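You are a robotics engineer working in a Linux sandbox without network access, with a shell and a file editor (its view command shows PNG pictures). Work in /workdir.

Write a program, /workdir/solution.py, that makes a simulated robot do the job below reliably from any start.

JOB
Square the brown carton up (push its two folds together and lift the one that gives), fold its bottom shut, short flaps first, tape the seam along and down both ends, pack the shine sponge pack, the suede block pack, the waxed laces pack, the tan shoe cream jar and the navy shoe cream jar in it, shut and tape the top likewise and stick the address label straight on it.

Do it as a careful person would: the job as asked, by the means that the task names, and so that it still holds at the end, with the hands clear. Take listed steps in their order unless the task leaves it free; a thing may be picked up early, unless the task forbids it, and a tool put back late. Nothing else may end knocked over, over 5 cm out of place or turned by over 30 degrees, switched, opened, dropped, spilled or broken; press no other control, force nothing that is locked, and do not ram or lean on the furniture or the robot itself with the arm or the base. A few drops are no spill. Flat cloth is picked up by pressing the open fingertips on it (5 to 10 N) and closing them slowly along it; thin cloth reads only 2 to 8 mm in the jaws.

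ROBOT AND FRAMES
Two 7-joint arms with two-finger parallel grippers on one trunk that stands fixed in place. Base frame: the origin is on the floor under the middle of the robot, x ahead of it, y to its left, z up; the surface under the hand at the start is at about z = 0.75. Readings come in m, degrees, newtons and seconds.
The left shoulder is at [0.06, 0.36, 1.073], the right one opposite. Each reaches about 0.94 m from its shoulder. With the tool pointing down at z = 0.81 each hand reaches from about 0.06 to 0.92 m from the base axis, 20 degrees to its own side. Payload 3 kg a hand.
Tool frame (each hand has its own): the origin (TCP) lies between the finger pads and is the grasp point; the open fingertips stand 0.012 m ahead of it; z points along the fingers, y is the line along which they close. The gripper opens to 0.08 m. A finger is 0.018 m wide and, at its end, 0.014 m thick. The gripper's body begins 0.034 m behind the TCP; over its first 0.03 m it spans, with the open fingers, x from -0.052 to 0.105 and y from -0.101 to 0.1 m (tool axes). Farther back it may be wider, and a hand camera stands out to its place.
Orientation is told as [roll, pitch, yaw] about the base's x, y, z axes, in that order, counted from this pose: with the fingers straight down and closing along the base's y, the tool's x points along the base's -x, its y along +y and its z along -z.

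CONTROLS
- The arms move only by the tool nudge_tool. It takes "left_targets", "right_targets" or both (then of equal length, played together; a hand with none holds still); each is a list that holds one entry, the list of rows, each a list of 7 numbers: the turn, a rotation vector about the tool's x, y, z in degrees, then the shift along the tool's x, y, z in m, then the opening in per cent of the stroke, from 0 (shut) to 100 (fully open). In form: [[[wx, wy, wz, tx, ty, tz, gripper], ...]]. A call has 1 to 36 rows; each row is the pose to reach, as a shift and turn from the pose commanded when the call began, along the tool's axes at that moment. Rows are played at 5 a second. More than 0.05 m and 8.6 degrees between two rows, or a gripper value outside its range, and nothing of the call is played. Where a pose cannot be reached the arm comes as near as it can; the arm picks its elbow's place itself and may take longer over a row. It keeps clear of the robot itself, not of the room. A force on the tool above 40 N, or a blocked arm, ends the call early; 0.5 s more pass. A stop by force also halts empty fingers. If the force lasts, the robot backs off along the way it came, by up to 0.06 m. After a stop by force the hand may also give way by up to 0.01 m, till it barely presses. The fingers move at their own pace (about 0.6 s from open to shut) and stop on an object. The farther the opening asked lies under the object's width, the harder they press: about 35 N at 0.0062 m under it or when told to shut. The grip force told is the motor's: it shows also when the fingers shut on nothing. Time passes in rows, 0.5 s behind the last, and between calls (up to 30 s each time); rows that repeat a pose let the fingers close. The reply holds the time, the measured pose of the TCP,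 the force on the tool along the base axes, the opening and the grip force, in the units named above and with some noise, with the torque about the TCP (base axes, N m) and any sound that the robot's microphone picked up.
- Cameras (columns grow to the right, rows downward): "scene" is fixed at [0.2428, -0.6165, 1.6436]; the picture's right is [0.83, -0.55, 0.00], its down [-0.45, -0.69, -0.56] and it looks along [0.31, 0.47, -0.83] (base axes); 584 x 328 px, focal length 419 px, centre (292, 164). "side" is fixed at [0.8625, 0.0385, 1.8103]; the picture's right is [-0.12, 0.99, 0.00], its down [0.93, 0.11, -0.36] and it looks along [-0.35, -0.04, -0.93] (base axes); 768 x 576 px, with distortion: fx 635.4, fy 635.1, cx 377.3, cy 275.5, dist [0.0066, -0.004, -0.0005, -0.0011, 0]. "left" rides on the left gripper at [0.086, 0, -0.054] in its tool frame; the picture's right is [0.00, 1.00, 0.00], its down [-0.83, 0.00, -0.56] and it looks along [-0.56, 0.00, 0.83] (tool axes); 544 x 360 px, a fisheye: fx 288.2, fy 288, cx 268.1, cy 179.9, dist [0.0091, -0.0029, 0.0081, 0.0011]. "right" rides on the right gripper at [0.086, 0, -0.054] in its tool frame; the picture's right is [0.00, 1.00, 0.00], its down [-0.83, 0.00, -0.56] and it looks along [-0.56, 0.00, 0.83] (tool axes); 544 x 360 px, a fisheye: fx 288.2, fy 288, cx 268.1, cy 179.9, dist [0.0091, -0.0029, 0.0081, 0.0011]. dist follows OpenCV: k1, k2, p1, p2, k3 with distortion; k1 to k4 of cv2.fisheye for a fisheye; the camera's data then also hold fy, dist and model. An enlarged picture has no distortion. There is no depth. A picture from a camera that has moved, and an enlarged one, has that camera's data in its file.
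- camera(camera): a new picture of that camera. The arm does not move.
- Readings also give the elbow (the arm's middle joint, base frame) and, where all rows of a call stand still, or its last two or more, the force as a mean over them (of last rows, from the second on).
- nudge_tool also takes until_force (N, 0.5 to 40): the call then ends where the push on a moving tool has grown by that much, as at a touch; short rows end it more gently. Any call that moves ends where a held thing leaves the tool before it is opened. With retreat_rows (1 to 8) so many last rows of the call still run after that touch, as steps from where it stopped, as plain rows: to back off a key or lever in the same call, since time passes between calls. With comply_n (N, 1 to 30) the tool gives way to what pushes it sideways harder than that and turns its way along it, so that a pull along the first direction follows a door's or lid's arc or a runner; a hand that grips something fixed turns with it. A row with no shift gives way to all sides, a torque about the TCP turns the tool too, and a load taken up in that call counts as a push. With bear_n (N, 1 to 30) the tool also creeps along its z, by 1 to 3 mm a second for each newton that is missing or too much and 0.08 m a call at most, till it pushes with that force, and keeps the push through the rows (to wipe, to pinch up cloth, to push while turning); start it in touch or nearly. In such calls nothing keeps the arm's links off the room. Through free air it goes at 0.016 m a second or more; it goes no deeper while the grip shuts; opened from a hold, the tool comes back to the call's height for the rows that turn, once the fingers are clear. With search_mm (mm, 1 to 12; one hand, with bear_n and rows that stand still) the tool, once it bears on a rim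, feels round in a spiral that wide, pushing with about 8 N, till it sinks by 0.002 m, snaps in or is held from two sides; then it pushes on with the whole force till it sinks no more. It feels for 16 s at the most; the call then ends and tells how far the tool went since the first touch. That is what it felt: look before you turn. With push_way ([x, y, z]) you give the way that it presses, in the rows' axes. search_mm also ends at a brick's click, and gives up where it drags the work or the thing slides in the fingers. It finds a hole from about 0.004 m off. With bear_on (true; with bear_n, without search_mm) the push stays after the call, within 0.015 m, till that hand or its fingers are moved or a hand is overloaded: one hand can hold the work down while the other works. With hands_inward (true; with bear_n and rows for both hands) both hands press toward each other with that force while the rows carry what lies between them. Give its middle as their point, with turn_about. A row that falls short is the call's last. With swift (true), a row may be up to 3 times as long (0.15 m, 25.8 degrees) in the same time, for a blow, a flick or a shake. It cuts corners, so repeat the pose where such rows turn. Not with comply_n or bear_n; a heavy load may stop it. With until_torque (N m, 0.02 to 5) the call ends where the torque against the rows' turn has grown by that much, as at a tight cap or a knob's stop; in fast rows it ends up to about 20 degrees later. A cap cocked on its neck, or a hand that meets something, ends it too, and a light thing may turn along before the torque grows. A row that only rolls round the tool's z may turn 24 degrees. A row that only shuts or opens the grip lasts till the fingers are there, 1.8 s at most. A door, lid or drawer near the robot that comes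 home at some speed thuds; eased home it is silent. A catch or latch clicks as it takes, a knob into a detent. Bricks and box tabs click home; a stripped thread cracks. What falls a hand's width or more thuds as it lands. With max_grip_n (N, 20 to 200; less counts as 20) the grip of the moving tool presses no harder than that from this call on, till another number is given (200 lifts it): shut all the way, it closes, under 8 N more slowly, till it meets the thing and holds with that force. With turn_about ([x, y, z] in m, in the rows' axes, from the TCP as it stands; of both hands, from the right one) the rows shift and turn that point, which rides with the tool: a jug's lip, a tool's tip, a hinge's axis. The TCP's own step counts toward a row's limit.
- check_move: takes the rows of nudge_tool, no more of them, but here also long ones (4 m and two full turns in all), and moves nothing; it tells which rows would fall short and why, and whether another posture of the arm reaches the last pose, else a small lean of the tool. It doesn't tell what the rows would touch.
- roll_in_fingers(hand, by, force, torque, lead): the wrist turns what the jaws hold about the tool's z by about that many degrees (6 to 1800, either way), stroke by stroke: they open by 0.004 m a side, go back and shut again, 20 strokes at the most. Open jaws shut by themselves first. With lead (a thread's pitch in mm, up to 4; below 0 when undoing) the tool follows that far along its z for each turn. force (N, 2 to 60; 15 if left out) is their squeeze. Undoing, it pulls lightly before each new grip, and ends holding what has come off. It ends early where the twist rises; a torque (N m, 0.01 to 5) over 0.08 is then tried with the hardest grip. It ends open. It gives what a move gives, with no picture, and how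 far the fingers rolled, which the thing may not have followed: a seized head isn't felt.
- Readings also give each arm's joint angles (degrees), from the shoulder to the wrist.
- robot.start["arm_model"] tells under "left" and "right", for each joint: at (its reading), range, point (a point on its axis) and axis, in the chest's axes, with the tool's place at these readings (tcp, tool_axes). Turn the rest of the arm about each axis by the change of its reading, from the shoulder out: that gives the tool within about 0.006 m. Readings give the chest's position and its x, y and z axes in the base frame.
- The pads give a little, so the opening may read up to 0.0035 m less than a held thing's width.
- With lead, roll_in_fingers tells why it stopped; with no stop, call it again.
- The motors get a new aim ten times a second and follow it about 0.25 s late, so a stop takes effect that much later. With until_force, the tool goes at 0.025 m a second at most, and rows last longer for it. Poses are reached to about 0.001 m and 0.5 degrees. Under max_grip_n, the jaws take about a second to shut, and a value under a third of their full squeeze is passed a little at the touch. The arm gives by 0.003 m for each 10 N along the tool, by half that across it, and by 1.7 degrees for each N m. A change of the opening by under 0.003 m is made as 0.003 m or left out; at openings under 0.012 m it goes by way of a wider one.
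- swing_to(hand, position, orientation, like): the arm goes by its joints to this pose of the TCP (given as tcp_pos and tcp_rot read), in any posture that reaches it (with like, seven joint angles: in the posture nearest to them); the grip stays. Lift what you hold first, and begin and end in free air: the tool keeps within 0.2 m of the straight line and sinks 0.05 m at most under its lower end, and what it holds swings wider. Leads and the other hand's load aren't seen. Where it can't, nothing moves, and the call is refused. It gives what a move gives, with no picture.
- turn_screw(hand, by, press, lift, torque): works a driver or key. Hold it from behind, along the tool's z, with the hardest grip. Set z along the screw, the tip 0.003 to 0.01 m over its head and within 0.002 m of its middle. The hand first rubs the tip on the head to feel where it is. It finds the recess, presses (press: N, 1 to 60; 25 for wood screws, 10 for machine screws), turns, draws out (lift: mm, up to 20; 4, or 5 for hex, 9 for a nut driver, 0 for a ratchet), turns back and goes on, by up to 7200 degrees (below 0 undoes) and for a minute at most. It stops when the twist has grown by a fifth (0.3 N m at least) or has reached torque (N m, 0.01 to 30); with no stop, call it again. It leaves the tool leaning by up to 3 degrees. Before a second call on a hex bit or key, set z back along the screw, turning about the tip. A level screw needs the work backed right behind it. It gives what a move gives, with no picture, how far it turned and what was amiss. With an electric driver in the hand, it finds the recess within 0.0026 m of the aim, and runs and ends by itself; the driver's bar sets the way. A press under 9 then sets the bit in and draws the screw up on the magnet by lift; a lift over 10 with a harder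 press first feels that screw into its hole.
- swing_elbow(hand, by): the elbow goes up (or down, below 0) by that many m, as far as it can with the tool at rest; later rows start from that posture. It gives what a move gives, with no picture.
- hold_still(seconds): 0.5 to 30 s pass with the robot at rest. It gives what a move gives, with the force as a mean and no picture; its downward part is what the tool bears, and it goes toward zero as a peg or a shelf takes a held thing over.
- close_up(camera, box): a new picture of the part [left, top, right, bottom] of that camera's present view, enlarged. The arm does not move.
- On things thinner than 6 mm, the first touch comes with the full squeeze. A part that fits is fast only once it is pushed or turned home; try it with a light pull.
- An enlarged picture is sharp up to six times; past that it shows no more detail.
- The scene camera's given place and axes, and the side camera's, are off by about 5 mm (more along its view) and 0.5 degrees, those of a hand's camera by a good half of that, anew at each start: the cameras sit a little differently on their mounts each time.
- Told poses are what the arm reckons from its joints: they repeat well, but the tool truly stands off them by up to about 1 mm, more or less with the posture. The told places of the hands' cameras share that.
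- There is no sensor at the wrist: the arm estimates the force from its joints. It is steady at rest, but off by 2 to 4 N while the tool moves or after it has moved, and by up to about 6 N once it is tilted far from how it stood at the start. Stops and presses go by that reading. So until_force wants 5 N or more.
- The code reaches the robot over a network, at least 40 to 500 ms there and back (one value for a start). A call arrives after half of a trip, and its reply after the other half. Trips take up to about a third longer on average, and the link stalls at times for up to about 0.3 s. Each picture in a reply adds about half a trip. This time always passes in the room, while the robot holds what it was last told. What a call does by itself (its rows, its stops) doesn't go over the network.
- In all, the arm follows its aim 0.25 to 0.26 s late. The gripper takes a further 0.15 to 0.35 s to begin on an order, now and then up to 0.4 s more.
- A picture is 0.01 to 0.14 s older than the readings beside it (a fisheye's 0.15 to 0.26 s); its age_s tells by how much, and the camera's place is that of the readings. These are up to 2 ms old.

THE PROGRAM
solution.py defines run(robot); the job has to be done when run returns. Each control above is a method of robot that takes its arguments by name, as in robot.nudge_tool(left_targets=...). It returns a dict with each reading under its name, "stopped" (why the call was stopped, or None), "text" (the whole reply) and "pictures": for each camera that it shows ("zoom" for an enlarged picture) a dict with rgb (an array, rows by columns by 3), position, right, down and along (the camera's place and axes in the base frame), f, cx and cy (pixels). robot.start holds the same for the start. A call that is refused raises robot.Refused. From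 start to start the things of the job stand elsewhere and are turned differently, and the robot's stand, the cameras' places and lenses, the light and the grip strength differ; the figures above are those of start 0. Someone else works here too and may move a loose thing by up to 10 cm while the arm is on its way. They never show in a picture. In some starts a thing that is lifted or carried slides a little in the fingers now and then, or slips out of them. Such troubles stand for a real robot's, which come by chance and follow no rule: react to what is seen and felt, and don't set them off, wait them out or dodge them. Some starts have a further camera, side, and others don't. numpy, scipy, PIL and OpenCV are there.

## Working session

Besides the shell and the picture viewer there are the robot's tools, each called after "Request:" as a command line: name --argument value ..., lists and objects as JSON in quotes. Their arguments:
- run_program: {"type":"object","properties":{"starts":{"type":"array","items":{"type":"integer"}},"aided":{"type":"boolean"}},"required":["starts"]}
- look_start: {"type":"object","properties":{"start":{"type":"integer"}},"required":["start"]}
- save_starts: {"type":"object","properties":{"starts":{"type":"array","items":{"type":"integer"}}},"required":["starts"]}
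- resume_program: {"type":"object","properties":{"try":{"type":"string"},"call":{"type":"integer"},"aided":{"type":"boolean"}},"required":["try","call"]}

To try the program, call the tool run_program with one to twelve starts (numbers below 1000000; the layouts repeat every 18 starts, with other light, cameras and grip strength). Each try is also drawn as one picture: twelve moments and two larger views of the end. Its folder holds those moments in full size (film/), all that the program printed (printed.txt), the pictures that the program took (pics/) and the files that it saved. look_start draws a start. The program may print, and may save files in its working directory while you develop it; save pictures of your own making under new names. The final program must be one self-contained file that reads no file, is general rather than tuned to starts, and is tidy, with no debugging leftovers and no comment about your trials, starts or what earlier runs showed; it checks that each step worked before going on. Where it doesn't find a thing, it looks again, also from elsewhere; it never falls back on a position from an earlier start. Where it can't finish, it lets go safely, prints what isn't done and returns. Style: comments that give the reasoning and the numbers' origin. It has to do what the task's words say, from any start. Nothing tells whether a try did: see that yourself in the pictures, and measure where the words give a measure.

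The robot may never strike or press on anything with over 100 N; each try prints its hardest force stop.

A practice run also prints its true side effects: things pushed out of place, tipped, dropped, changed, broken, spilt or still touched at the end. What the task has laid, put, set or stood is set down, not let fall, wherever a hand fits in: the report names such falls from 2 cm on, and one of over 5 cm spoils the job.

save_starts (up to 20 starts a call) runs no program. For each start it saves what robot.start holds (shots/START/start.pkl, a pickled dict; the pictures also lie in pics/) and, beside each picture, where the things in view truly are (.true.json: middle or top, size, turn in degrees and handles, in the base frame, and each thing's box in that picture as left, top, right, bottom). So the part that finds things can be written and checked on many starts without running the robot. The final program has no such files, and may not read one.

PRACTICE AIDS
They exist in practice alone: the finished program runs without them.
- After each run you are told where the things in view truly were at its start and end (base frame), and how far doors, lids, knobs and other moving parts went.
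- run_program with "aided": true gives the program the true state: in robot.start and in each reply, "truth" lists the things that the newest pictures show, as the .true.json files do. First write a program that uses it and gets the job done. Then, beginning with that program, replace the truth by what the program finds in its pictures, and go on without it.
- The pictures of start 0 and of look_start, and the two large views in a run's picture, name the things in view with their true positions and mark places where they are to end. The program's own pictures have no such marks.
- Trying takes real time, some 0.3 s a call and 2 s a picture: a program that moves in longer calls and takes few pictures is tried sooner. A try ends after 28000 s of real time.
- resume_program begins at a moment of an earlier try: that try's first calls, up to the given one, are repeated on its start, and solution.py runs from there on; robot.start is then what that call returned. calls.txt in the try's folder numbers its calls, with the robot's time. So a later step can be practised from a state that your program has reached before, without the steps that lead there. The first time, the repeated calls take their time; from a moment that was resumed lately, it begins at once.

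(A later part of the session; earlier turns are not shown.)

```bash
cd /workdir; cat src/b_see.py
```

```text
# ---------------------------------------------------------------------------------------------
# The things, as lists of convex solids (arrays of corners). Sizes are those of the products.
# ---------------------------------------------------------------------------------------------

TABLE = 0.75
BOARD_TOP = TABLE + 0.009
CARD, FLAP = 0.004, 0.086           # the card's thickness; a flap from its crease to its free edge
HALF_U, HALF_W = 0.122, 0.087       # from the carton's middle to the middle of a short and a long wall
FLAT_LEN, TUBE_LEN = 0.41, 0.273    # the flat from fold to fold, and from flap edge to flap edge
LID_FILLED, LID_UPTURNED = 0.853, 0.9385    # the shut top, upright and standing on the other flaps
LABEL_Z, LABEL_SIZE = 0.834, (0.114, 0.076)
SIGNS = V(*[(i, j, k) for i in (-1, 1) for j in (-1, 1) for k in (-1, 1)])
RING = V(*[(cosd(a), sind(a), 0) for a in range(0, 360, 18)])


def box_axes(yaw):
    """w across the carton (or along any other thing), u square to it on its left."""
    return heading(yaw), heading(yaw + 90)


def block(middle, a, b, c):
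    """The solid that reaches by +-a, +-b and +-c from its middle."""
    return middle + SIGNS @ np.array([a, b, c])


def slab(x, y, yaw, size, top, height):
    w, u = box_axes(yaw)
    return block(V(x, y, top - height / 2), w * size[0] / 2, u * size[1] / 2, Z * height / 2)


def drum(middle, radius, low, high):
    return np.vstack([at(middle, z) + RING * radius for z in (low, high)])


def lying_tube(x, y, yaw, skew):
    """The carton on a long wall whose middle is (x, y), with the short walls risen by skew (2 is flat)."""
    w, u = box_axes(yaw)
    short = 0.085 * (Z * sind(skew) - u * cosd(skew))
    thick = CARD * (1 - ramp(skew, 10, 30) / 2)
    walls = block(V(x, y, TABLE + thick) + short, w * TUBE_LEN / 2, u * 0.12, short)
    return [np.vstack([walls + Z * thick, walls - Z * thick, walls + u * CARD * sind(skew), walls - u * CARD * sind(skew)])]


def standing_tube(lid, x, y, yaw, skew, *flaps):
    """flaps: how far the near, far, right and left one are turned in (0 upright, 90 shut)."""
    w, u = box_axes(yaw)
    d = w * sind(skew) - u * cosd(skew)         # along the short walls
    n = u * sind(skew) + w * cosd(skew)
    c, eaves = V(x, y, 0), lid - CARD
    solids = [np.vstack([block(at(c, (TABLE + eaves) / 2), u * (HALF_U + k) - u * 0.0005, d * (HALF_W - k) - d * 0.0005, Z * (eaves - TABLE) / 2)
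                         for k in (CARD / 2, -CARD / 2)])]
    creases = [(at(c + s * d * HALF_W, lid - 0.002), u * 0.119, -s * w) for s in (-1, 1)]
    creases += [(at(c + s * u * HALF_U, lid - 0.006), d * 0.083, -s * n) for s in (-1, 1)]
    for (crease, half, inward), angle in zip(creases, flaps):
        out = inward * sind(angle) + Z * cosd(angle)
        solids.append(block(crease + out * FLAP / 2, half, out * FLAP / 2, (inward * cosd(angle) - Z * sind(angle)) * CARD / 2))
    return solids


def gun_reds(x, y, yaw):
    """The red parts of the gun lying on its side, with the handle's middle at (x, y)."""
    w, u = box_axes(yaw)
    hub = V(x, y, 0) + w * GUNP[0] + u * GUNP[1]
    return [slab(x + w[0] * GUNP[5], y + w[1] * GUNP[5], yaw, (GUNP[6], GUNP[7]), GUNP[8], GUNP[9]), drum(hub, GUNP[2], GUNP[3], GUNP[4])]


GUNP = [0.127, 0.028, 0.037, 0.812, 0.813, 0.0, 0.12, 0.022, 0.804, 0.032]


# ---------------------------------------------------------------------------------------------
# Seeing: a thing is found by fitting the outline of its solids to its colour in the pictures
# ---------------------------------------------------------------------------------------------

# Colour is taken as (ln R/G, ln G/B), which shade does not change. Each entry: the hue of that
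# pair and how far off it may be (degrees), and the least and the most strength.
COLOURS = {'card': (56, 17, 0.2, 0.62), 'red': (2, 16, 0.38, 9), 'yellow': (79, 13, 0.5, 9),
           'green': (152, 32, 0.22, 9), 'tan': (47, 15, 0.5, 9), 'navy': (-111, 30, 0.2, 9)}
RIM = 0.6
PLANE_F, PLANE_SIZE = 288, (800, 688)       # a flat picture that holds all of the fisheye's


def chroma(rgb):
    level = np.log(cv2.GaussianBlur(rgb.astype(np.float32), (0, 0), 0.7) + 4)
    return level[..., :2] - level[..., 1:], level[..., 1]


def camera_rays(picture, pixels):
    """Unit rays in the fisheye's own axes."""
    xy = (pixels - V(picture['cx'], picture['cy'])) / V(picture['f'], picture['fy'])
    drawn = np.linalg.norm(xy, axis=-1, keepdims=True) + 1e-9
    angle = drawn
    for _ in range(6):
        angle = drawn / np.polyval(np.r_[picture['dist'][::-1], 1], angle ** 2)
    return np.concatenate([xy / drawn * np.sin(angle), np.cos(angle)], -1)


def camera_pose(picture, mount):
    axes = Rotation.from_matrix(np.column_stack([picture[k] for k in ('right', 'down', 'along')])).as_matrix()
    return V(*picture['position']) + axes @ mount[3:], axes @ Rotation.from_rotvec(mount[:3]).as_matrix()


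class Lens:
    """What is the same in all pictures of one hand's camera: distortion, colour cast, mount error."""

    def __init__(self, picture):
        x, y = np.meshgrid(*[(np.arange(n) - n / 2) / PLANE_F for n in PLANE_SIZE])
        r = np.hypot(x, y) + 1e-9
        angle = np.arctan(r)
        scale = angle * np.polyval(np.r_[picture['dist'][::-1], 1], angle ** 2) / r
        self.map = np.dstack([picture['cx'] + picture['f'] * x * scale, picture['cy'] + picture['fy'] * y * scale]).astype(np.float32)
        # Each pixel of the flat picture counts for the part of a real one that it shows.
        self.weight = (angle / r * np.cos(angle) ** 2 * self.flatten(np.ones(picture['rgb'].shape[:2]))).astype(np.float32)
        self.mount = np.zeros(6)
        # Table, floor and robot are grey and fill most of a view from high up.
        tones = chroma(picture['rgb'])[0].reshape(-1, 2)
        self.cast = np.zeros(2, np.float32)
        for near in (0.2, 0.1):
            self.cast = np.median(tones[np.linalg.norm(tones - self.cast, axis=1) < near], axis=0)

    def flatten(self, image):
        return cv2.remap(image.astype(np.float32), self.map, None, cv2.INTER_LINEAR)

    def calibrate(self, pictures, beyond):
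        """The mount is off by some 3 mm and 0.3 degrees, which is too much for the jaws. Find the
        correction under which the rays to the same spots in different pictures meet. Only spots on
        the table (x over `beyond`) are used, as the floor's pattern repeats itself."""
        sift, spots = cv2.SIFT_create(contrastThreshold=0.02, enable_precise_upscale=True), []
        for picture in pictures:
            grey = cv2.normalize(cv2.cvtColor(picture['rgb'], cv2.COLOR_RGB2GRAY), None, 0, 255, cv2.NORM_MINMAX)
            points, marks = sift.detectAndCompute(grey, None)
            rays = camera_rays(picture, V(*[p.pt for p in points]))
            origin, axes = camera_pose(picture, self.mount)
            x = origin[0] + (rays @ axes[0]) * (BOARD_TOP - origin[2]) / (rays @ axes[2])
            keep = (x > beyond) & (V(*[p.size for p in points]) < 12)
            spots.append((picture, rays[keep], marks[keep]))

        def meet(one, a, other, b, mount):
            (p, A), (q, B) = camera_pose(one, mount), camera_pose(other, mount)
            a, b = a @ A.T, b @ B.T
            square = np.cross(a, b)
            size = (square ** 2).sum(1) + 1e-9
            far = (np.cross(q - p, b) * square).sum(1) / size
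            return square @ (q - p) / np.sqrt(size), far, p[2] + far * a[:, 2]

        pairs = []
        for (one, a, marks_a), (other, b, marks_b) in itertools.combinations(spots, 2):
            if min(len(a), len(b)) < 3 or norm(V(*one['position']) - other['position']) < 0.05:
                continue
            best = [m for m, n in cv2.BFMatcher().knnMatch(marks_a, marks_b, k=2) if m.distance < 0.85 * n.distance]
            a, b = a[[m.queryIdx for m in best]], b[[m.trainIdx for m in best]]
            gap, far, z = meet(one, a, other, b, self.mount)
            keep = (abs(gap) < 0.015) & (far > 0.15) & (abs(z - 0.84) < 0.11)
            pairs.append((one, a[keep], other, b[keep]))

        def misses(mount, spread):
            gaps = [np.divide(*meet(*pair, mount)[:2]) / spread for pair in pairs]
            return np.concatenate(gaps + [mount[:3] / 0.005, mount[3:] / 0.003])

        for spread in (0.006, 0.0015):      # radians: the mount's error first, then half a pixel
            self.mount = optimize.least_squares(misses, self.mount, loss='cauchy', x_scale=0.003, args=(spread,)).x
        return sum(len(pair[1]) for pair in pairs)


class View:
    """One picture, with the solids that hide part of it (the robot's own hands)."""

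    def __init__(self, picture, lens, hiding):
        self.picture, self.lens, self.hiding = picture, lens, hiding
        self.origin, self.axes = camera_pose(picture, lens.mount)

    def cover(self, solids, shrink=1):
        """The mask of the flat picture's pixels that these solids fill."""
        mask = np.zeros((PLANE_SIZE[1] // shrink, PLANE_SIZE[0] // shrink), np.uint8)
        for solid in solids:
            seen = (solid - self.origin) @ self.axes
            ahead = seen[:, 2] > 0.005
            if not ahead.all():             # cut off what lies behind the camera
                a, b = seen[ahead][:, None], seen[~ahead][None]
                seen = np.vstack([a[:, 0], (a + (b - a) * ((a[..., 2:] - 0.005) / (a[..., 2:] - b[..., 2:]))).reshape(-1, 3)])
            if len(seen):
                pixels = (seen[:, :2] / seen[:, 2:] * PLANE_F + V(*PLANE_SIZE) / 2 + 0.5) / shrink - 0.5
                out = pixels - pixels.mean(0)       # the drawing adds half a pixel all round
                pixels -= out * RIM / (np.hypot(*out.T)[:, None] + 1)
                cv2.fillConvexPoly(mask, cv2.convexHull((pixels * 16).astype(np.int32)), 1, shift=4)
        return mask

    def votes(self, colour, hiding=()):
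        """Per pixel of the flat picture: up to +1 for this colour, -1 against, 0 where nothing can be told."""
        tones, level = chroma(self.picture['rgb'])
        a, b = np.moveaxis(tones - self.lens.cast, -1, 0)
        strength = np.hypot(a, b)
        if colour == 'board':       # lighter than the grey around it
            grey = (strength < 0.2).astype(np.float32)
            around = cv2.GaussianBlur(level * grey, (0, 0), 5) / (cv2.GaussianBlur(grey, (0, 0), 5) + 1e-3)
            vote = np.clip((level - around) / 0.08, -1, 1) * grey
        elif colour == 'white':     # the label is far lighter than all else near it
            vote = np.clip(np.minimum((level - np.percentile(level, 99) + 0.3) / 0.1, (0.24 - strength) / 0.05), -1, 1)
        else:
            hue, spread, least, most = COLOURS[colour]
            off = abs(wrap(np.degrees(np.arctan2(b, a)) - hue))
            vote = np.clip(np.minimum((spread - off) / 5, (strength - least) / 0.06), -1, 1)
            vote = np.minimum(vote, np.clip((most - strength) / 0.06, 0, 1)) * np.clip((np.exp(level) - 10) / 10, 0.1, 1)
        known = 1 - self.cover(list(self.hiding) + list(hiding))
        return self.lens.flatten(cv2.GaussianBlur(vote, (0, 0), 1.2)) * self.lens.weight * known, self.lens.weight * known


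class Finder:
    """Fits a shape to one colour in a few views at once."""

    def __init__(self, views, colour, shape, hiding=()):
        self.views, self.shape = views, shape
        self.maps = {1: [view.votes(colour, hiding) for view in views]}
        small = (PLANE_SIZE[0] // 4, PLANE_SIZE[1] // 4)
        self.maps[4] = [[16 * cv2.resize(m, small, interpolation=cv2.INTER_AREA) for m in pair] for pair in self.maps[1]]

    def score(self, pose, shrink):
        solids, total = self.shape(*pose), 0.0
        for view, (votes, _) in zip(self.views, self.maps[shrink]):
            mask = view.cover(solids, shrink)
            x, y, w, h = cv2.boundingRect(mask)
            total += float(np.einsum('ij,ij', votes[y:y + h, x:x + w], mask[y:y + h, x:x + w]))
        return total

    def refine(self, pose, steps, usual=None, shrinks=(4, 1, 1)):
        """Climb to the best fit. Parts with no step stay; with `usual`, a part that the pictures
        leave open keeps to that value, at the price of 20 pixels for being one step off."""
        pose, steps = V(*pose), V(*steps)
        free = np.eye(len(pose))[steps > 0] * steps

        def cost(change, shrink):
            tried = pose + change @ free
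            held = 0 if usual is None else np.nansum(((tried - usual) / np.where(steps > 0, steps, 1)) ** 2)
            return 20 * held - self.score(tried, shrink)

        for size, shrink in zip((1.0, 0.4, 0.15), shrinks):
            start = np.vstack([np.zeros(len(free)), np.eye(len(free)) * size])
            found = optimize.minimize(cost, start[0], args=(shrink,), method='Nelder-Mead', options=dict(
                initial_simplex=start - start.mean(0), xatol=0.03 * shrink, fatol=np.inf, maxfev=70 * len(free)))
            pose = pose + found.x @ free
        return pose

    def quality(self, pose):
        """How well the outline parts the colour from the rest: 1 at best, 0 or less where nothing is."""
        solids, sums = self.shape(*pose), np.zeros((2, 2))
        for view, maps in zip(self.views, self.maps[1]):
            mask = view.cover(solids)
            bands = mask - cv2.erode(mask, np.ones((11, 11))), cv2.dilate(mask, np.ones((11, 11))) - mask
            sums += [[(m * band).sum() for m in maps] for band in bands]
        inside, outside = sums[:, 0] / (sums[:, 1] + 100)
        return (inside - outside) / 2

    def search(self, poses, steps, usual=None):
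        """The best fit that starts from any of these poses, and its quality."""
        ranked = sorted(poses, key=lambda pose: -self.score(pose, 4))
        starts = []
        for pose in ranked[:60]:
            if len(starts) < 3 and all(norm(V(*pose[:2]) - other[:2]) > 2.5 * steps[0] for other in starts):
                starts.append(V(*pose))
        pose = max((self.refine(start, steps, usual, (4, 4)) for start in starts), key=self.quality)
        pose = self.refine(pose, steps, usual)
        return pose, self.quality(pose)


def around(middle, reach, step, yaws, *rest):
    """Poses on a grid that reaches so far from `middle` in x and y."""
    offsets = np.arange(-(reach // step), reach // step + 1) * step
    return [(middle[0] + dx, middle[1] + dy, yaw, *rest) for dx in offsets for dy in offsets for yaw in yaws]


def hand_solids(p, R, width):
    """A hand's two fingers, its body with the camera, and its wrist, with 2 mm to spare."""
    fingers = [V(*[(x, s * (width / 2 + y), z) for x in (-0.011, 0.011) for y, z in
                   ((-0.002, 0.014), (0.016, 0.014), (0.03, -0.012), (0.032, -0.04), (-0.002, -0.04))]) for s in (-1, 1)]
    body = block(V(0, 0, -0.07), X * 0.034, Y * 0.104, Z * 0.038)
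    rest = [block(V(0.028, 0, -0.062), X * 0.08, Y * 0.03, Z * 0.02), drum(V(0, 0, 0), 0.06, -0.27, -0.1)]
    return [p + solid @ R.T for solid in fingers + [body] + rest]
```

```bash
cd /workdir; cat src/c_job.py
```

```text
PARK = {h: V(0.55, 0.42 * SIDE[h], 1.13) for h in HANDS}


def park(b, h, R=DOWN, swivel=55):
    b.swing(h, PARK[h], R, swivel)


CAMERA_AT, CAMERA_TILT = V(0.086, 0, -0.054), 34


def aim(b, h, target, azimuth, down, far, swivel=45):
    """Bring the hand's camera `far` from the target, on its side `azimuth`, looking `down` degrees off the vertical."""
    home = math.degrees(math.atan2(*(SHOULDER[h] - target)[1::-1]))
    for nearer in (0, 0.1, 0.2, 0.35, 0.5, 1):
        side, tilt = heading(azimuth + wrap(home - azimuth) * nearer), down + max(0, 40 - down) * nearer
        R = hand(leaning(side, tilt - CAMERA_TILT), side)
        p = target + (side * sind(tilt) + Z * cosd(tilt)) * far - R @ CAMERA_AT
        if any(True for q in postures(h, p, R, swivel)):
            break
    b.swing(h, p, R, swivel); show(b, f'aim {nearer or ""}')
    if b.g[h] < 99: b.go(**{h: (None, None, 100)})


def watch(b, c, top, tag=''):
    for h in sorted(HANDS, key=lambda h: norm(b.p[h] - at(c, top))): aim(b, h, at(c, max(TABLE + 0.03, top - 0.06)), SIDE[h] * K['waz'], 36, 0.46, K['wsw'])
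    return [b.picture(h, tag) for h in HANDS]


def overview(b):
    for h in HANDS: aim(b, h, V(0.62, 0.17 * SIDE[h], TABLE), 165 * SIDE[h], 22, 0.5); b.picture(h, 'overview')


def survey(b, c):
    out = []
    for h in HANDS:
        for dx, dy, azimuth, down, far in K['sv']:
            aim(b, h, c + V(dx, dy * SIDE[h], 0), azimuth * SIDE[h], down, far); out.append(b.picture(h, 'survey'))
    return out


def hover(b, tag, hands=HANDS):
    for h in hands: b.picture(h, 'hover ' + tag)


def slide_flat(b, c, yaw, to):
    """c: middle of the flat"""
    def poses(c, yaw, z):
        f, e = heading(yaw), heading(yaw + 90)
        return {h: (at(c + f * 0.08 + e * along, z), hand(leaning(-f, lean), SIDE[h] * e), 0) for h, along in zip(HANDS, (0.13, -0.085))}
    lean = 15 * ramp(c[0], 0.62, 0.72)
    z = TABLE + 0.014 + TIP + FINGER_THICK * sind(lean)
    for h, (p, R, g) in poses(c, yaw, TABLE + 0.2).items(): b.swing(h, p, R, 50)
    b.go(**poses(c, yaw, z + 0.05), hold=2); hover(b, 'slide')
    b.go(**poses(c, yaw, z + 0.001), step=0.015); show(b, 'near')
    b.go(left=(None,), right=(None,), hold=8, bear_n=8); show(b, 'bear')
    b.go(**{h: (at(p, b.p[h][2]), R) for h, (p, R, g) in poses(to, 0, z).items()}, step=0.008, turn=2, bear_n=8); show(b, 'slid')
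    b.go(**{h: (b.p[h] + Z * 0.12,) for h in HANDS})


def open_tube(b, x, y_left, x_end, top=106):
    UP, RR = hand(-Z, Y), hand(-Z, -Y)
    def poses(th, xx, squeeze, depth, shift):
        tipL = V(xx, y_left - shift, TABLE + 0.002 + 0.009 * ramp(th, 50, 62))
        RL = rot(X, -8 * ramp(th, 48, 58) - 12 * ramp(th, 62, 74)) @ UP
        n = Y * sind(th) + Z * cosd(th)
        corner = V(xx, tipL[1], TABLE + 0.004)
        if th > 40:
            gap = max((corner + n * 0.004 - q) @ n for q in (tipL, tipL + RL @ V(-0.043, 0, -0.052)))
            corner = corner - Y * gap / sind(th)
        else: corner = corner - Y * 0.004 * th / 40
        fold = corner - Y * (0.24 + 0.17 * cosd(th) + 0.004 * sind(th)) + Z * (0.17 * sind(th) - 0.004 * cosd(th))
        tipR = fold + Y * (squeeze - depth * math.tan(math.radians(max(0, th - 90)))) - Z * depth
        tipR[2] = max(tipR[2], TABLE + 0.0095 + (0.002 * (th - 2) if th < 6 else 0))
        return (tipL - RL @ V(-FINGER_HALF, 0, TIP), RL), (tipR - RR @ V(-FINGER_HALF, 0, TIP), RR)
    def follow(S): b.go(left=[s[0] for s in S], right=[s[1] for s in S])
    pl = V(x, y_left + 0.009 + 0.006, TABLE + 0.014); pr = V(x, y_left - 0.41 - 0.009 - 0.006, TABLE + 0.0215)
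    b.swing('left', pl + Z * 0.2, UP, 55); b.swing('right', pr + Z * 0.2, RR, 55)
    b.go(left=(pl + Z * 0.05, UP, 60), right=(pr + Z * 0.05, RR, 60), hold=1); hover(b, 'open')
    b.go(left=(pl,), right=(pr,), step=0.015); show(b, 'down')
    b.go(right=(pr + Y * 0.012,), step=0.004); show(b, 'near')
    y_left += 0.006
    L, R = poses(2, x, 0.0127, 0.002, 0)
    b.go(left=L, right=R, step=0.002, hold=1); show(b, 'squeeze')
    follow([poses(t, x, 0.0127 * (1 - ramp(t, 10, 55)), 0.002, 0) for t in np.r_[2.7:6:0.7, 6:30:1.6, 30:54:2]]); show(b, 'first')
    b.wait(2)
    follow([poses(t, x, 0, 0.002, 0) for t in np.arange(50, 13, -4)]); show(b, 'let go')
    b.go(right=[(pr + Z * 0.025,), (pr + Z * 0.002,)], step=0.01); show(b, 'lower')
    follow([poses(t, x + (x_end - x) * ramp(t, 60, 95), 0.01 * ramp(t, 7, 12) * (1 - ramp(t, 12, 55)), 0.014 + 0.008 * ramp(t, 70, 90),
                  min(0.11, 0.17 * (1 - cosd(t))) * ramp(t, 30, 45)) for t in np.r_[8:16:1, 16:40:2, 40:top + 0.1:1.5]]); show(b, 'top')
    b.wait(6)
    follow([poses(t, x_end, 0, 0.022, 0.11) for t in np.arange(top, 44, -3)]); show(b, 'back')
    b.go(left=[(b.p['left'] + Z * 0.02,), (b.p['left'] + Y * 0.02 + Z * 0.25,)], right=[(b.p['right'] - Y * 0.01 + Z * 0.03,), (b.p['right'] - Y * 0.02 + Z * 0.15,)])


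TOP_UP, TOP_DOWN = 0.853, 0.9385
PSI = 45


def follow(b, steps, **options):
    return b.go(**{h: [s[h] for s in steps] for h in steps[0]}, **options)


def stand_up(b, edge, to):
    """edge: middle of the upper long flap's free edge"""
    h = K['sh']
    R = hand(heading(K['sy'] * ramp(-edge[1], 0.1, 0.22)), SIDE[h] * Y * K.get('sc', 1))
    UP = rot(Y, 90) @ R
    P = edge + X * 0.026; ahead = R[:, 2]
    b.swing(h, at(P + X * 0.08, 1.08), UP, K['su']); show(b, 'su swung')
    b.go(**{h: [(P + V(-0.04, 0, 0.1), R, 70), (P - X * 0.052,)]}); show(b, 'su front'); hover(b, 'stand', [h])
    b.go(**{h: (P,)}, step=0.02); show(b, 'su in')
    b.go(**{h: (P, R, 0)}, hold=3); show(b, 'su shut')
    b.go(**{h: (P + Z * 0.1,)}, step=0.015, hold=2); show(b, 'su lift')
    b.go(**{h: [(at(to, TABLE + 0.31), rot(Y, 100) @ R)]}, turn=4, hold=3); show(b, 'su turned')
    b.go(**{h: [(at(to, TABLE + 0.246), UP)]}, step=0.008, hold=3); show(b, 'su down')
    b.go(**{h: [(None, None, 40)] * 4 + [(b.p[h] + Z * 0.12,)]}, step=0.02); show(b, 'su off')


def flap_grips(c, yaw, th, z, g=None):
    w, u = box_axes(yaw)
    d = w * sind(th) - u * cosd(th)
    return {h: (at(c, z) + SIDE[h] * u * HALF_U, hand(-Z, -d), g) for h in HANDS}


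def square_up(b, c, yaw0, th0, mid, c1, yaw1, z, th1=138):
    over = flap_grips(c, yaw0, th0, z + 0.12)
    for h in HANDS: b.swing(h, *over[h][:2], 45); show(b, 'sq over')
    b.go(**flap_grips(c, yaw0, th0, z + 0.06, 50), hold=1); hover(b, 'square')
    b.go(**flap_grips(c, yaw0, th0, z), step=0.02)
    b.go(**flap_grips(c, yaw0, th0, z, 0), hold=3); show(b, 'sq pinch')
    if th1 > 90:
        follow(b, [flap_grips(c + (mid - c) * ramp(k, 0, 0.4), yaw0 * (1 - k), th0 + (th1 - th0) * k, z + 0.002) for k in np.linspace(0, 1, 22)[1:]]); show(b, 'sq bent')
        b.wait(5)
        follow(b, [flap_grips(mid, 0, t, z + 0.002) for t in np.linspace(th1, 90, 11)[1:]]); show(b, 'sq back')
        c, yaw0 = mid, 0
    follow(b, [flap_grips(c + (c1 - c) * k, yaw0 + (yaw1 - yaw0) * k, 90, z + 0.002) for k in np.linspace(0, 1, 15)] + [flap_grips(c1, yaw1, 90, z)]); show(b, 'sq yawed')
    follow(b, [flap_grips(c1, yaw1, 90, z, 50)] * 3 + [flap_grips(c1, yaw1, 90, z + 0.1)], step=0.02); show(b, 'sq off')


def fold_short(b, c, yaw, top):
    w, u = box_axes(yaw); pivot = top - 0.0065
    R = {'left': hand(-Z, w * K['fsc']), 'right': hand(leaning(-w, 16 * ramp(c[0], 0.6, 0.66)), -w)}
    def poses(inset, dz): return {h: (at(c + SIDE[h] * u * (HALF_U - inset + 0.054), pivot + dz) - R[h][:, 2] * TIP, R[h], 100) for h in HANDS}
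    def along(way, **kw): follow(b, [poses(*p) for p in way], **kw)
    for h in HANDS: b.swing(h, *poses(-0.02, 0.14)[h][:2], 45); show(b, 'fs over')
    along([(-0.02, 0.11)], hold=2); hover(b, 'short')
    along([(-0.02, 0.05)], step=0.02); show(b, 'fs beside')
    along([(-0.004, 0.05), (0.012, 0.048), (0.026, 0.036), (0.036, 0.018), (0.038, 0.0)], step=0.004); show(b, 'fs level')
    along([(0.038, -0.024), (0.036, -0.028), (0.032, -0.031)], step=0.003); show(b, 'fs under')
    b.wait(5)
    along([(0.038, -0.02), (0.038, 0.04)], step=0.008)
    along([(0.0, 0.13)]); show(b, 'fs off')


def long_flap_pose(s, c, yaw, top, phi, r, lean, inside=False):
    """Fingertips on the long flap of side s, r from its crease, with the flap turned in by phi."""
    w, u = box_axes(yaw)
    R = hand(leaning(s * w, lean), s * w)
    along = -s * w * sind(phi) + Z * cosd(phi)
    n = (s * w * cosd(phi) + Z * sind(phi)) * (-1 if inside else 1)
    tip = at(c + s * w * HALF_W, top - CARD / 2) + along * r + n * CARD / 2
    lead = R @ V(FINGER_HALF if inside else -FINGER_HALF, 0, TIP)
    if (phi < -lean) != inside:      # the flap's free edge meets the side of the fingers
        return tip + (along + R[:, 2]) * (FLAP - r) - lead, R, 100
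    corner = min((R @ V(k * FINGER_HALF, 0, TIP) for k in (-1, 1)), key=lambda v: v @ n)
    return tip - lead + n * ((lead - corner) @ n), R, 100


def fold_long(b, c, yaw, top, splayed=False, upto=90):
    w, u = box_axes(yaw); start = -15
    def poses(phi, out=0.0, lift=0.0):
        turn = {'left': phi, 'right': phi - 33 * splayed * (1 - ramp(phi, start, 45))}
        found = {h: long_flap_pose(SIDE[h], c, yaw, top, a, 0.064 - 0.004 * ramp(a, -30, 0) - 0.014 * ramp(a, 30, 80), K['lean'][h]) for h, a in turn.items()}
        return {h: (p + Z * lift + SIDE[h] * (u * K['stagger'] + w * out), R, g) for h, (p, R, g) in found.items()}
    for h in HANDS: b.swing(h, *poses(start, 0.035, 0.13)[h][:2], 45); show(b, 'fl over')
    hover(b, 'long')
    b.go(**poses(start, 0.035), step=0.02); show(b, 'fl beside')
    b.go(**poses(start), step=0.007); show(b, 'fl at')
    follow(b, [poses(p) for p in np.linspace(start, upto, int((upto - start) / 3.9) + 1)]); show(b, 'fl shut')
    b.wait(4)
    b.go(**{h: (b.p[h] + SIDE[h] * w * 0.03 + Z * 0.1,) for h in HANDS}, step=0.01); show(b, 'fl off')


def splay(b, c, yaw, top):
    w, u = box_axes(yaw)
    def pose(phi, lift=0.0):
        p, R, g = long_flap_pose(-1, c, yaw, top, phi, 0.058, K['spn'], True)
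        return p + Z * lift + u * (K['spu'] + 0.05 * ramp(lift, 0.06, 0.13)), R, g
    P, R, _ = flap_grips(c + w * K['spw'], yaw, 90, top + 0.06)['right']
    b.swing('right', P + Z * 0.12, R, 45)
    b.swing('left', *pose(0, 0.13)[:2], K['spsw']); show(b, 'sp over')
    b.go(right=(P + Z * 0.06, R, 50), hold=1); hover(b, 'splay', ['right'])
    b.go(right=(P,), step=0.02)
    b.go(right=(P, R, 0), hold=3); show(b, 'sp pinch')
    b.go(left=[pose(10, 0.06), pose(10)], step=0.02); show(b, 'sp in')
    b.go(left=[pose(p) for p in np.arange(5, -86, -5)]); show(b, 'sp out', HANDS)
    b.wait(3)
    b.go(left=[pose(-60), pose(-35), pose(-25, 0.06), pose(-60, 0.17)], step=0.02); show(b, 'sp off')
    b.go(right=[(P, R, 50)] * 3 + [(P + Z * 0.12,)], step=0.02)


ROLLER = 0.014
GRIP_AT = V(-0.191, 0.031, 0.0)         # TCP from the roller's middle, along the gun, across it, and up


def gun_hand():
    return hand(X * sind(K['t']) - Z * cosd(K['t']), X)


def gun_pose(roller, travel, lean):
    ahead = leaning(travel, lean); up = np.cross(Z, travel)
    G = np.column_stack([ahead, np.cross(up, ahead), up])
    return roller + G @ GRIP_AT, G @ gun_hand()


def gun_grip(handle, yaw):
    f, e = box_axes(yaw)
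    return at(handle + f * 0.042, 0.789 + K['gz']), np.column_stack([f, e, Z]) @ gun_hand()


def shift_gun(b, handle, yaw, by):
    P, R = gun_grip(handle, yaw); f, e = box_axes(yaw)
    R = hand(-Z, -f); P = at(P, 0.809)
    b.swing('right', P + Z * 0.2, R, 50); show(b, 'gs over')
    b.go(right=(P + Z * 0.08, R, 55)); b.picture('right', 'gs hover')
    b.go(right=(P,), step=0.02)
    b.go(right=(P, R, 0), hold=3); show(b, 'gs shut')
    b.go(right=(P + e * by,), step=0.007)
    b.go(right=[(None, None, 45)] * 3 + [(P + e * by + Z * 0.2,)]); show(b, 'gs off')


def take_gun(b, handle, yaw):
    P, R = gun_grip(handle, yaw)
    b.swing('right', P + Z * 0.2, R, K['gsw']); show(b, 'g over')
    b.go(right=(P + Z * 0.07, R, 45)); b.picture('right', 'g hover')
    b.go(right=(P,), step=0.015)
    b.go(right=(P, R, 0), hold=4); show(b, 'g shut')
    b.go(right=(P + Z * 0.04,), step=0.01); show(b, 'g lift'); b.picture('right', 'g held')


def gun_route(handle, gyaw, c, yaw, top):
    """from above the gun's place to beside the carton's right end"""
    P, R = gun_grip(handle, gyaw); w, u = box_axes(yaw)
    p1, R1 = gun_pose(at(c - u * (HALF_U + 0.06), top + 0.03), u, K['l0'])
    return [(P + Z * 0.04, R), (at(P, 1.08), R), (p1, R1)]


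def tape(b, c, yaw, top):
    w, u = box_axes(yaw); end = HALF_U + CARD / 2; ROUND = 0.003
    def G(along, dz, lean): return gun_pose(at(c + u * along, top + dz), u, lean)
    def on(along, dz, a, lean, press=K['press']):
        """Roller pressed on the carton where the surface faces a degrees from up toward the travel."""
        n, d = u * sind(a) + Z * cosd(a), u * cosd(a) - Z * sind(a)
        F = press * (n - 0.25 * d); p, R = gun_pose(at(c + u * along, top + dz) + n * (ROLLER + ROUND), u, lean)
        soft = unit(np.cross(w, at(c + u * along, top + dz) + n * ROLLER - p))
        return p - 0.0003 * F - 0.0013 * soft * (soft @ F), R
    e = end - ROUND; l0, l1 = K['l0'], K['l1']
    R = hand(leaning(u, 25), u)
    tip = at(c + u * 0.07, top)
    b.swing('left', tip + Z * 0.18 + u * 0.03, R, 45); show(b, 'h over')
    b.go(left=(tip + Z * 0.09, R, 100)); hover(b, 'tape')
    b.go(left=(tip + Z * 0.022,), step=0.008); show(b, 'h near')
    b.go(left=(tip + Z * 0.008,), step=0.002, hold=2); show(b, 'h press')
    b.elbow('right', K['e0'])
    b.go(right=G(-end - ROLLER - 0.015, -0.06, l0), step=0.02); show(b, 't near')
    b.go(right=on(-e, -0.06, -90, l0), step=0.004, hold=2); show(b, 't wall')
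    b.go(right=on(-e, -ROUND, -90, l0), step=0.004); show(b, 't up')
    b.go(right=[on(-e, -ROUND, a, l0 + (a + 90) / 6) for a in range(-80, 1, 10)]); show(b, 't corner')
    b.elbow('right', K['e1'])
    b.go(right=on(-0.03, -ROUND, 0, l0 + 15), step=0.005); show(b, 't half')
    b.elbow('right', K['e2'])
    b.go(left=(tip + Z * 0.06 + u * 0.01,), step=0.015)
    R2 = hand(leaning(w, K['l2']), w); tip = at(c + w * 0.074 + u * K['hu'], top)
    b.go(left=[(tip + Z * 0.08 + u * 0.06 + w * 0.03, R2), (tip + Z * 0.03,)]); show(b, 'h2 near')
    b.go(left=(tip + Z * 0.008,), step=0.004, hold=2); show(b, 'h2 press')
    b.go(right=[on(a, -ROUND, 0, l0 + 15 + (40 - l0 - 15) * ramp(a, -0.03, end)) for a in np.linspace(-0.025, e, 30)]); show(b, 't top')
    b.go(right=[G(end + 0.013, 0.013, 44), G(end + 0.021, 0.002, 50), G(end + 0.021, -0.014, l1)], step=0.005, turn=3); show(b, 't corner2')
    b.go(right=G(end + ROLLER - 0.011, -0.013, l1), step=0.003, hold=1); show(b, 't wall2')
    b.go(right=G(end + ROLLER - 0.011, -0.056, l1), step=0.004, hold=1); show(b, 't down')
    b.go(right=[G(end + ROLLER + 0.02, -0.056, l1), G(end + ROLLER + 0.02, 0.04, 40)], step=0.02); show(b, 't off')
    b.go(left=[(tip + Z * 0.04 + w * 0.02,), (tip + Z * 0.07 + Y * 0.12,)]); show(b, 'h2 off')
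    park(b, 'left')
    b.go(right=G(-0.03, 0.06, 5)); show(b, 't back'); b.picture('right', 'g held2')
    b.elbow('right', K['e1'])


def put_gun(b, route):
    b.go(right=route[:0:-1]); b.elbow('right', K['e3']); b.go(right=route[0]); show(b, 'gp near')
    b.go(right=(route[0][0] - Z * 0.039,), step=0.008, hold=1); show(b, 'gp down')
    b.go(right=[(None, None, 45)] * 3 + [(route[0][0] + Z * 0.16,)]); show(b, 'gp off')


def turn_shut_box(b, c, yaw, c1, top):
    def poses(c, yaw, gap, dz):
        w, u = box_axes(yaw)
        return {h: (at(c + SIDE[h] * u * (HALF_U + CARD / 2 + FINGER_HALF + gap), top + dz), hand(-Z, SIDE[h] * u), 100) for h in HANDS}
    for h in HANDS: b.swing(h, *poses(c, yaw, 0.015, 0.13)[h][:2], 50); show(b, 'y over')
    hover(b, 'turn')
    follow(b, [poses(c, yaw, 0.015, 0.05), poses(c, yaw, 0.015, -0.022)], step=0.02)
    b.go(**poses(c, yaw, -0.002, -0.022), step=0.004, hold=1); show(b, 'y clamp')
    follow(b, [poses(c + (c1 - c) * k, yaw * (1 - k), -0.002, -0.018) for k in np.linspace(0, 1, 20)] + [poses(c1, 0, -0.002, -0.022)]); show(b, 'y turned')
    follow(b, [poses(c1, 0, 0.02, -0.022), poses(c1, 0, 0.03, 0.12)], step=0.015); show(b, 'y off')


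def flip(b, c, yaw):
    w, u = box_axes(yaw); DEPTH = 0.09
    def poses(roll, tilt, z, gap):
        """tilt: of the fingers toward the camera's side"""
        out = {}
        for h in HANDS:
            camera = rot(u, roll * K['way']) @ -Z; inward = -SIDE[h] * u
            R = hand(inward * cosd(tilt) + camera * sind(tilt), camera)
            touch = at(c, z) - inward * (HALF_U + CARD / 2 + gap + FINGER_HALF * abs(sind(tilt)))
            out[h] = (touch - R[:, 2] * TIP, R, 100)
        return out
    z0, z1, high = TOP_DOWN - DEPTH, TABLE + DEPTH, K['high']
    for h in HANDS: b.swing(h, *poses(0, 47, z0 + 0.16, 0.03)[h][:2], K['fsw']); show(b, 'f over')
    hover(b, 'flip')
    follow(b, [poses(0, 47, z0 + 0.03, 0.02), poses(0, 47, z0, 0.012)], step=0.02); show(b, 'f beside')
    b.go(**poses(0, 47, z0, K["cl"]), step=0.004, hold=1); show(b, 'f clamp')
    b.go(**poses(0, 47, z0 + 0.04, K["cl"]), step=0.01); show(b, 'f lift')
    follow(b, [poses(0, 47 * (1 - k) + 10 * k, z0 + 0.04 + (high - z0 - 0.04) * k, K["cl"]) for k in np.linspace(0, 1, 8)[1:]]); show(b, 'f level')
    for lo in (0, 90):
        follow(b, [poses(r, 10 * cosd(r), high, K["cl"]) for r in np.arange(lo + 6, lo + 91, 6)]); show(b, f'f roll {lo + 90}')
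    follow(b, [poses(180, -10 - 16 * k, high + (z1 + 0.02 - high) * k, K["cl"]) for k in np.linspace(0, 1, 8)[1:]]); show(b, 'f low')
    b.go(**poses(180, -26, z1, K["cl"]), step=0.004, hold=1); show(b, 'f down')
    follow(b, [poses(180, -26, z1 + 0.002, 0.012), poses(180, -26, z1 + 0.06, 0.03), poses(180, -60, z1 + 0.2, 0.08)], step=0.02); show(b, 'f off')


def pack(b, c, yaw, item, camera_yaw, width, height, w_in, w_at, bottom, jar):
    w, u = box_axes(yaw); toward = heading(camera_yaw); tilt = 7 if jar else 0
    R = hand(leaning(toward, tilt), toward)
    ahead = 0.003 if jar else 0.005     # the fingers take it this far off its middle, toward the camera
    P = at(item + toward * ahead, 0.759 + height + TIP - (0.010 if jar else 0.016))
    opening = min(100, (width + 0.024) / 0.0008)
    b.swing('left', at(P, 1.02), R, K['psw']); show(b, 'p over')
    b.go(left=(P + Z * 0.06, R, opening)); b.picture('left', 'p hover')
    b.go(left=(P,), step=0.015)
    b.go(left=(P, R, 0), hold=5, max_grip_n=20); show(b, 'p shut')
    side = w if jar else -w
    R2 = hand(leaning(side, tilt), side); Q = at(c + w * w_at + side * ahead, P[2] - 0.759 + bottom); Q0 = Q + w * (w_in - w_at)
    b.go(left=(P + Z * 0.05,), step=0.015)
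    b.go(left=[(at(P, 1.02),), (at(Q0, 1.02), R2)]); show(b, 'p above'); b.picture('left', 'p above')
    b.go(left=(Q0 + Z * 0.05,), step=0.02)
    b.go(left=[(Q0 + Z * 0.011,), (Q + Z * 0.003,), (Q,)], step=0.005, hold=1); show(b, 'p down')
    b.go(left=[(None, None, (width + 0.012) / 0.0008)] * 4 + [(Q + Z * 0.05,)], step=0.015)
    b.go(left=(at(Q, 1.02), None, 100), max_grip_n=200); show(b, 'p off'); b.picture('left', 'p in')


GOODS = (('shine sponge pack', 0, .048, .036, .022, .032, .754), ('suede block pack', 180, .04, .026, .028, .032, .79), ('waxed laces pack', 180, .03, .022, .026, .032, .816),
         ('tan shoe cream jar', 90, .049, .04, -.054, -.047, .771), ('navy shoe cream jar', 90, .049, .04, -.052, -.048, .7945))


def label_hand(ahead, pitch):
    """Pads on a plane that slopes down along `ahead` by pitch."""
    return hand(ahead * cosd(pitch) - Z * sind(pitch), np.cross(Z, ahead) * K['lside'])


def take_label(b, L, yaw):
    f, e = box_axes(yaw); pitch = K['lp']
    R = label_hand(f, pitch)
    P = L - f * (0.057 - 0.018) - R[:, 2] * TIP
    b.swing('right', P + f * K['lof'] + Z * 0.17, label_hand(f, K['lo']), K['lsw']); show(b, 'l over'); b.picture('right', 'l hover')
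    b.go(right=[(P - f * 0.03 + Z * 0.05, R, 35), (P - f * 0.025,)]); show(b, 'l front'); b.picture('right', 'l front')
    b.go(right=(P,), step=0.01); show(b, 'l in')
    P = P + Z * 0.02 * sind(pitch)
    b.go(right=(P, R, 18), step=0.004); show(b, 'l half')
    b.go(right=(P, R, 0), hold=4); show(b, 'l shut')
    b.go(right=(P + Z * 0.06,), step=0.005)
    b.go(right=(P + Z * 0.17 + f * K['lof'], label_hand(f, K['lo'])), step=0.02); show(b, 'l up'); b.picture('right', 'l held')


def lay_label(b, c, yaw, top):
    w, u = box_axes(yaw); d = u * K['ld']
    mid = at(c + w * K['lw'], top); far = mid + d * 0.06
    def pose(back, h, pitch):
        R = label_hand(d, pitch)
        return (far - d * back + Z * h - R[:, 2] * TIP, R)
    b.swing('right', *pose(0.065, 0.2, 45), K['lsw2']); show(b, 'l swung')
    b.go(right=pose(0.065, 0.1, 40), step=0.025, turn=5); show(b, 'l above'); b.picture('right', 'l above')
    b.go(right=[pose(0.068, 0.072, 40), pose(0.078, 0.05, 44), pose(0.086, 0.032, 54), pose(0.09, 0.02, 64)], step=0.004); show(b, 'l down')
    b.go(right=(None, None, 20), hold=4)
    b.go(right=[(b.p['right'] - d * 0.025 + Z * 0.004,)], step=0.004)
    b.go(right=(b.p['right'] + Z * 0.06,), step=0.01); show(b, 'l off')


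def press_label(b, mid, yaw):
    w, u = box_axes(yaw); R = hand(-Z, -u)
    b.swing('right', mid + Z * 0.15, R, 50); show(b, 'lp over')
    for k in (0, 1, -1):
        P = mid + u * 0.038 * k + Z * TIP
        b.go(right=(P + Z * 0.012, R, 25), step=0.03)
        b.go(right=(P - Z * 0.003,), step=0.004, hold=3); show(b, 'lp press')
        b.go(right=(P + Z * 0.012,), step=0.01)
    b.go(right=(P + Z * 0.12,))


K = dict(cl=-0.007, spn=28, spf=-12, spfar=-60, spsw=60, spu=0.05, spw=0.03, py=0.21, kx=0.055, e3=70, taz=115, waz=128, wsw=45, sv=((0.0, 0.33, -130, 22, 0.42), (0.03, 0.36, 180, 30, 0.34), (-0.02, 0.3, 180, 2, 0.42), (0.04, 0.26, 90, 28, 0.4)), press=8, lo=52, lof=0.05, lp=40, ld=-1, lsw2=55, e0=88, e1=86, e2=86, sh='right', sy=-15, fsc=1, psi=50, su=40, lean={'left': 0, 'right': 30}, stagger=0.035, t=27, gz=0.002, gsw=76, l0=-10, l1=54, l2=25, hu=0.0, way=1, high=0.96, fsw=40, psw=50, lside=-1, lsw=70, lw=-0.04)
```

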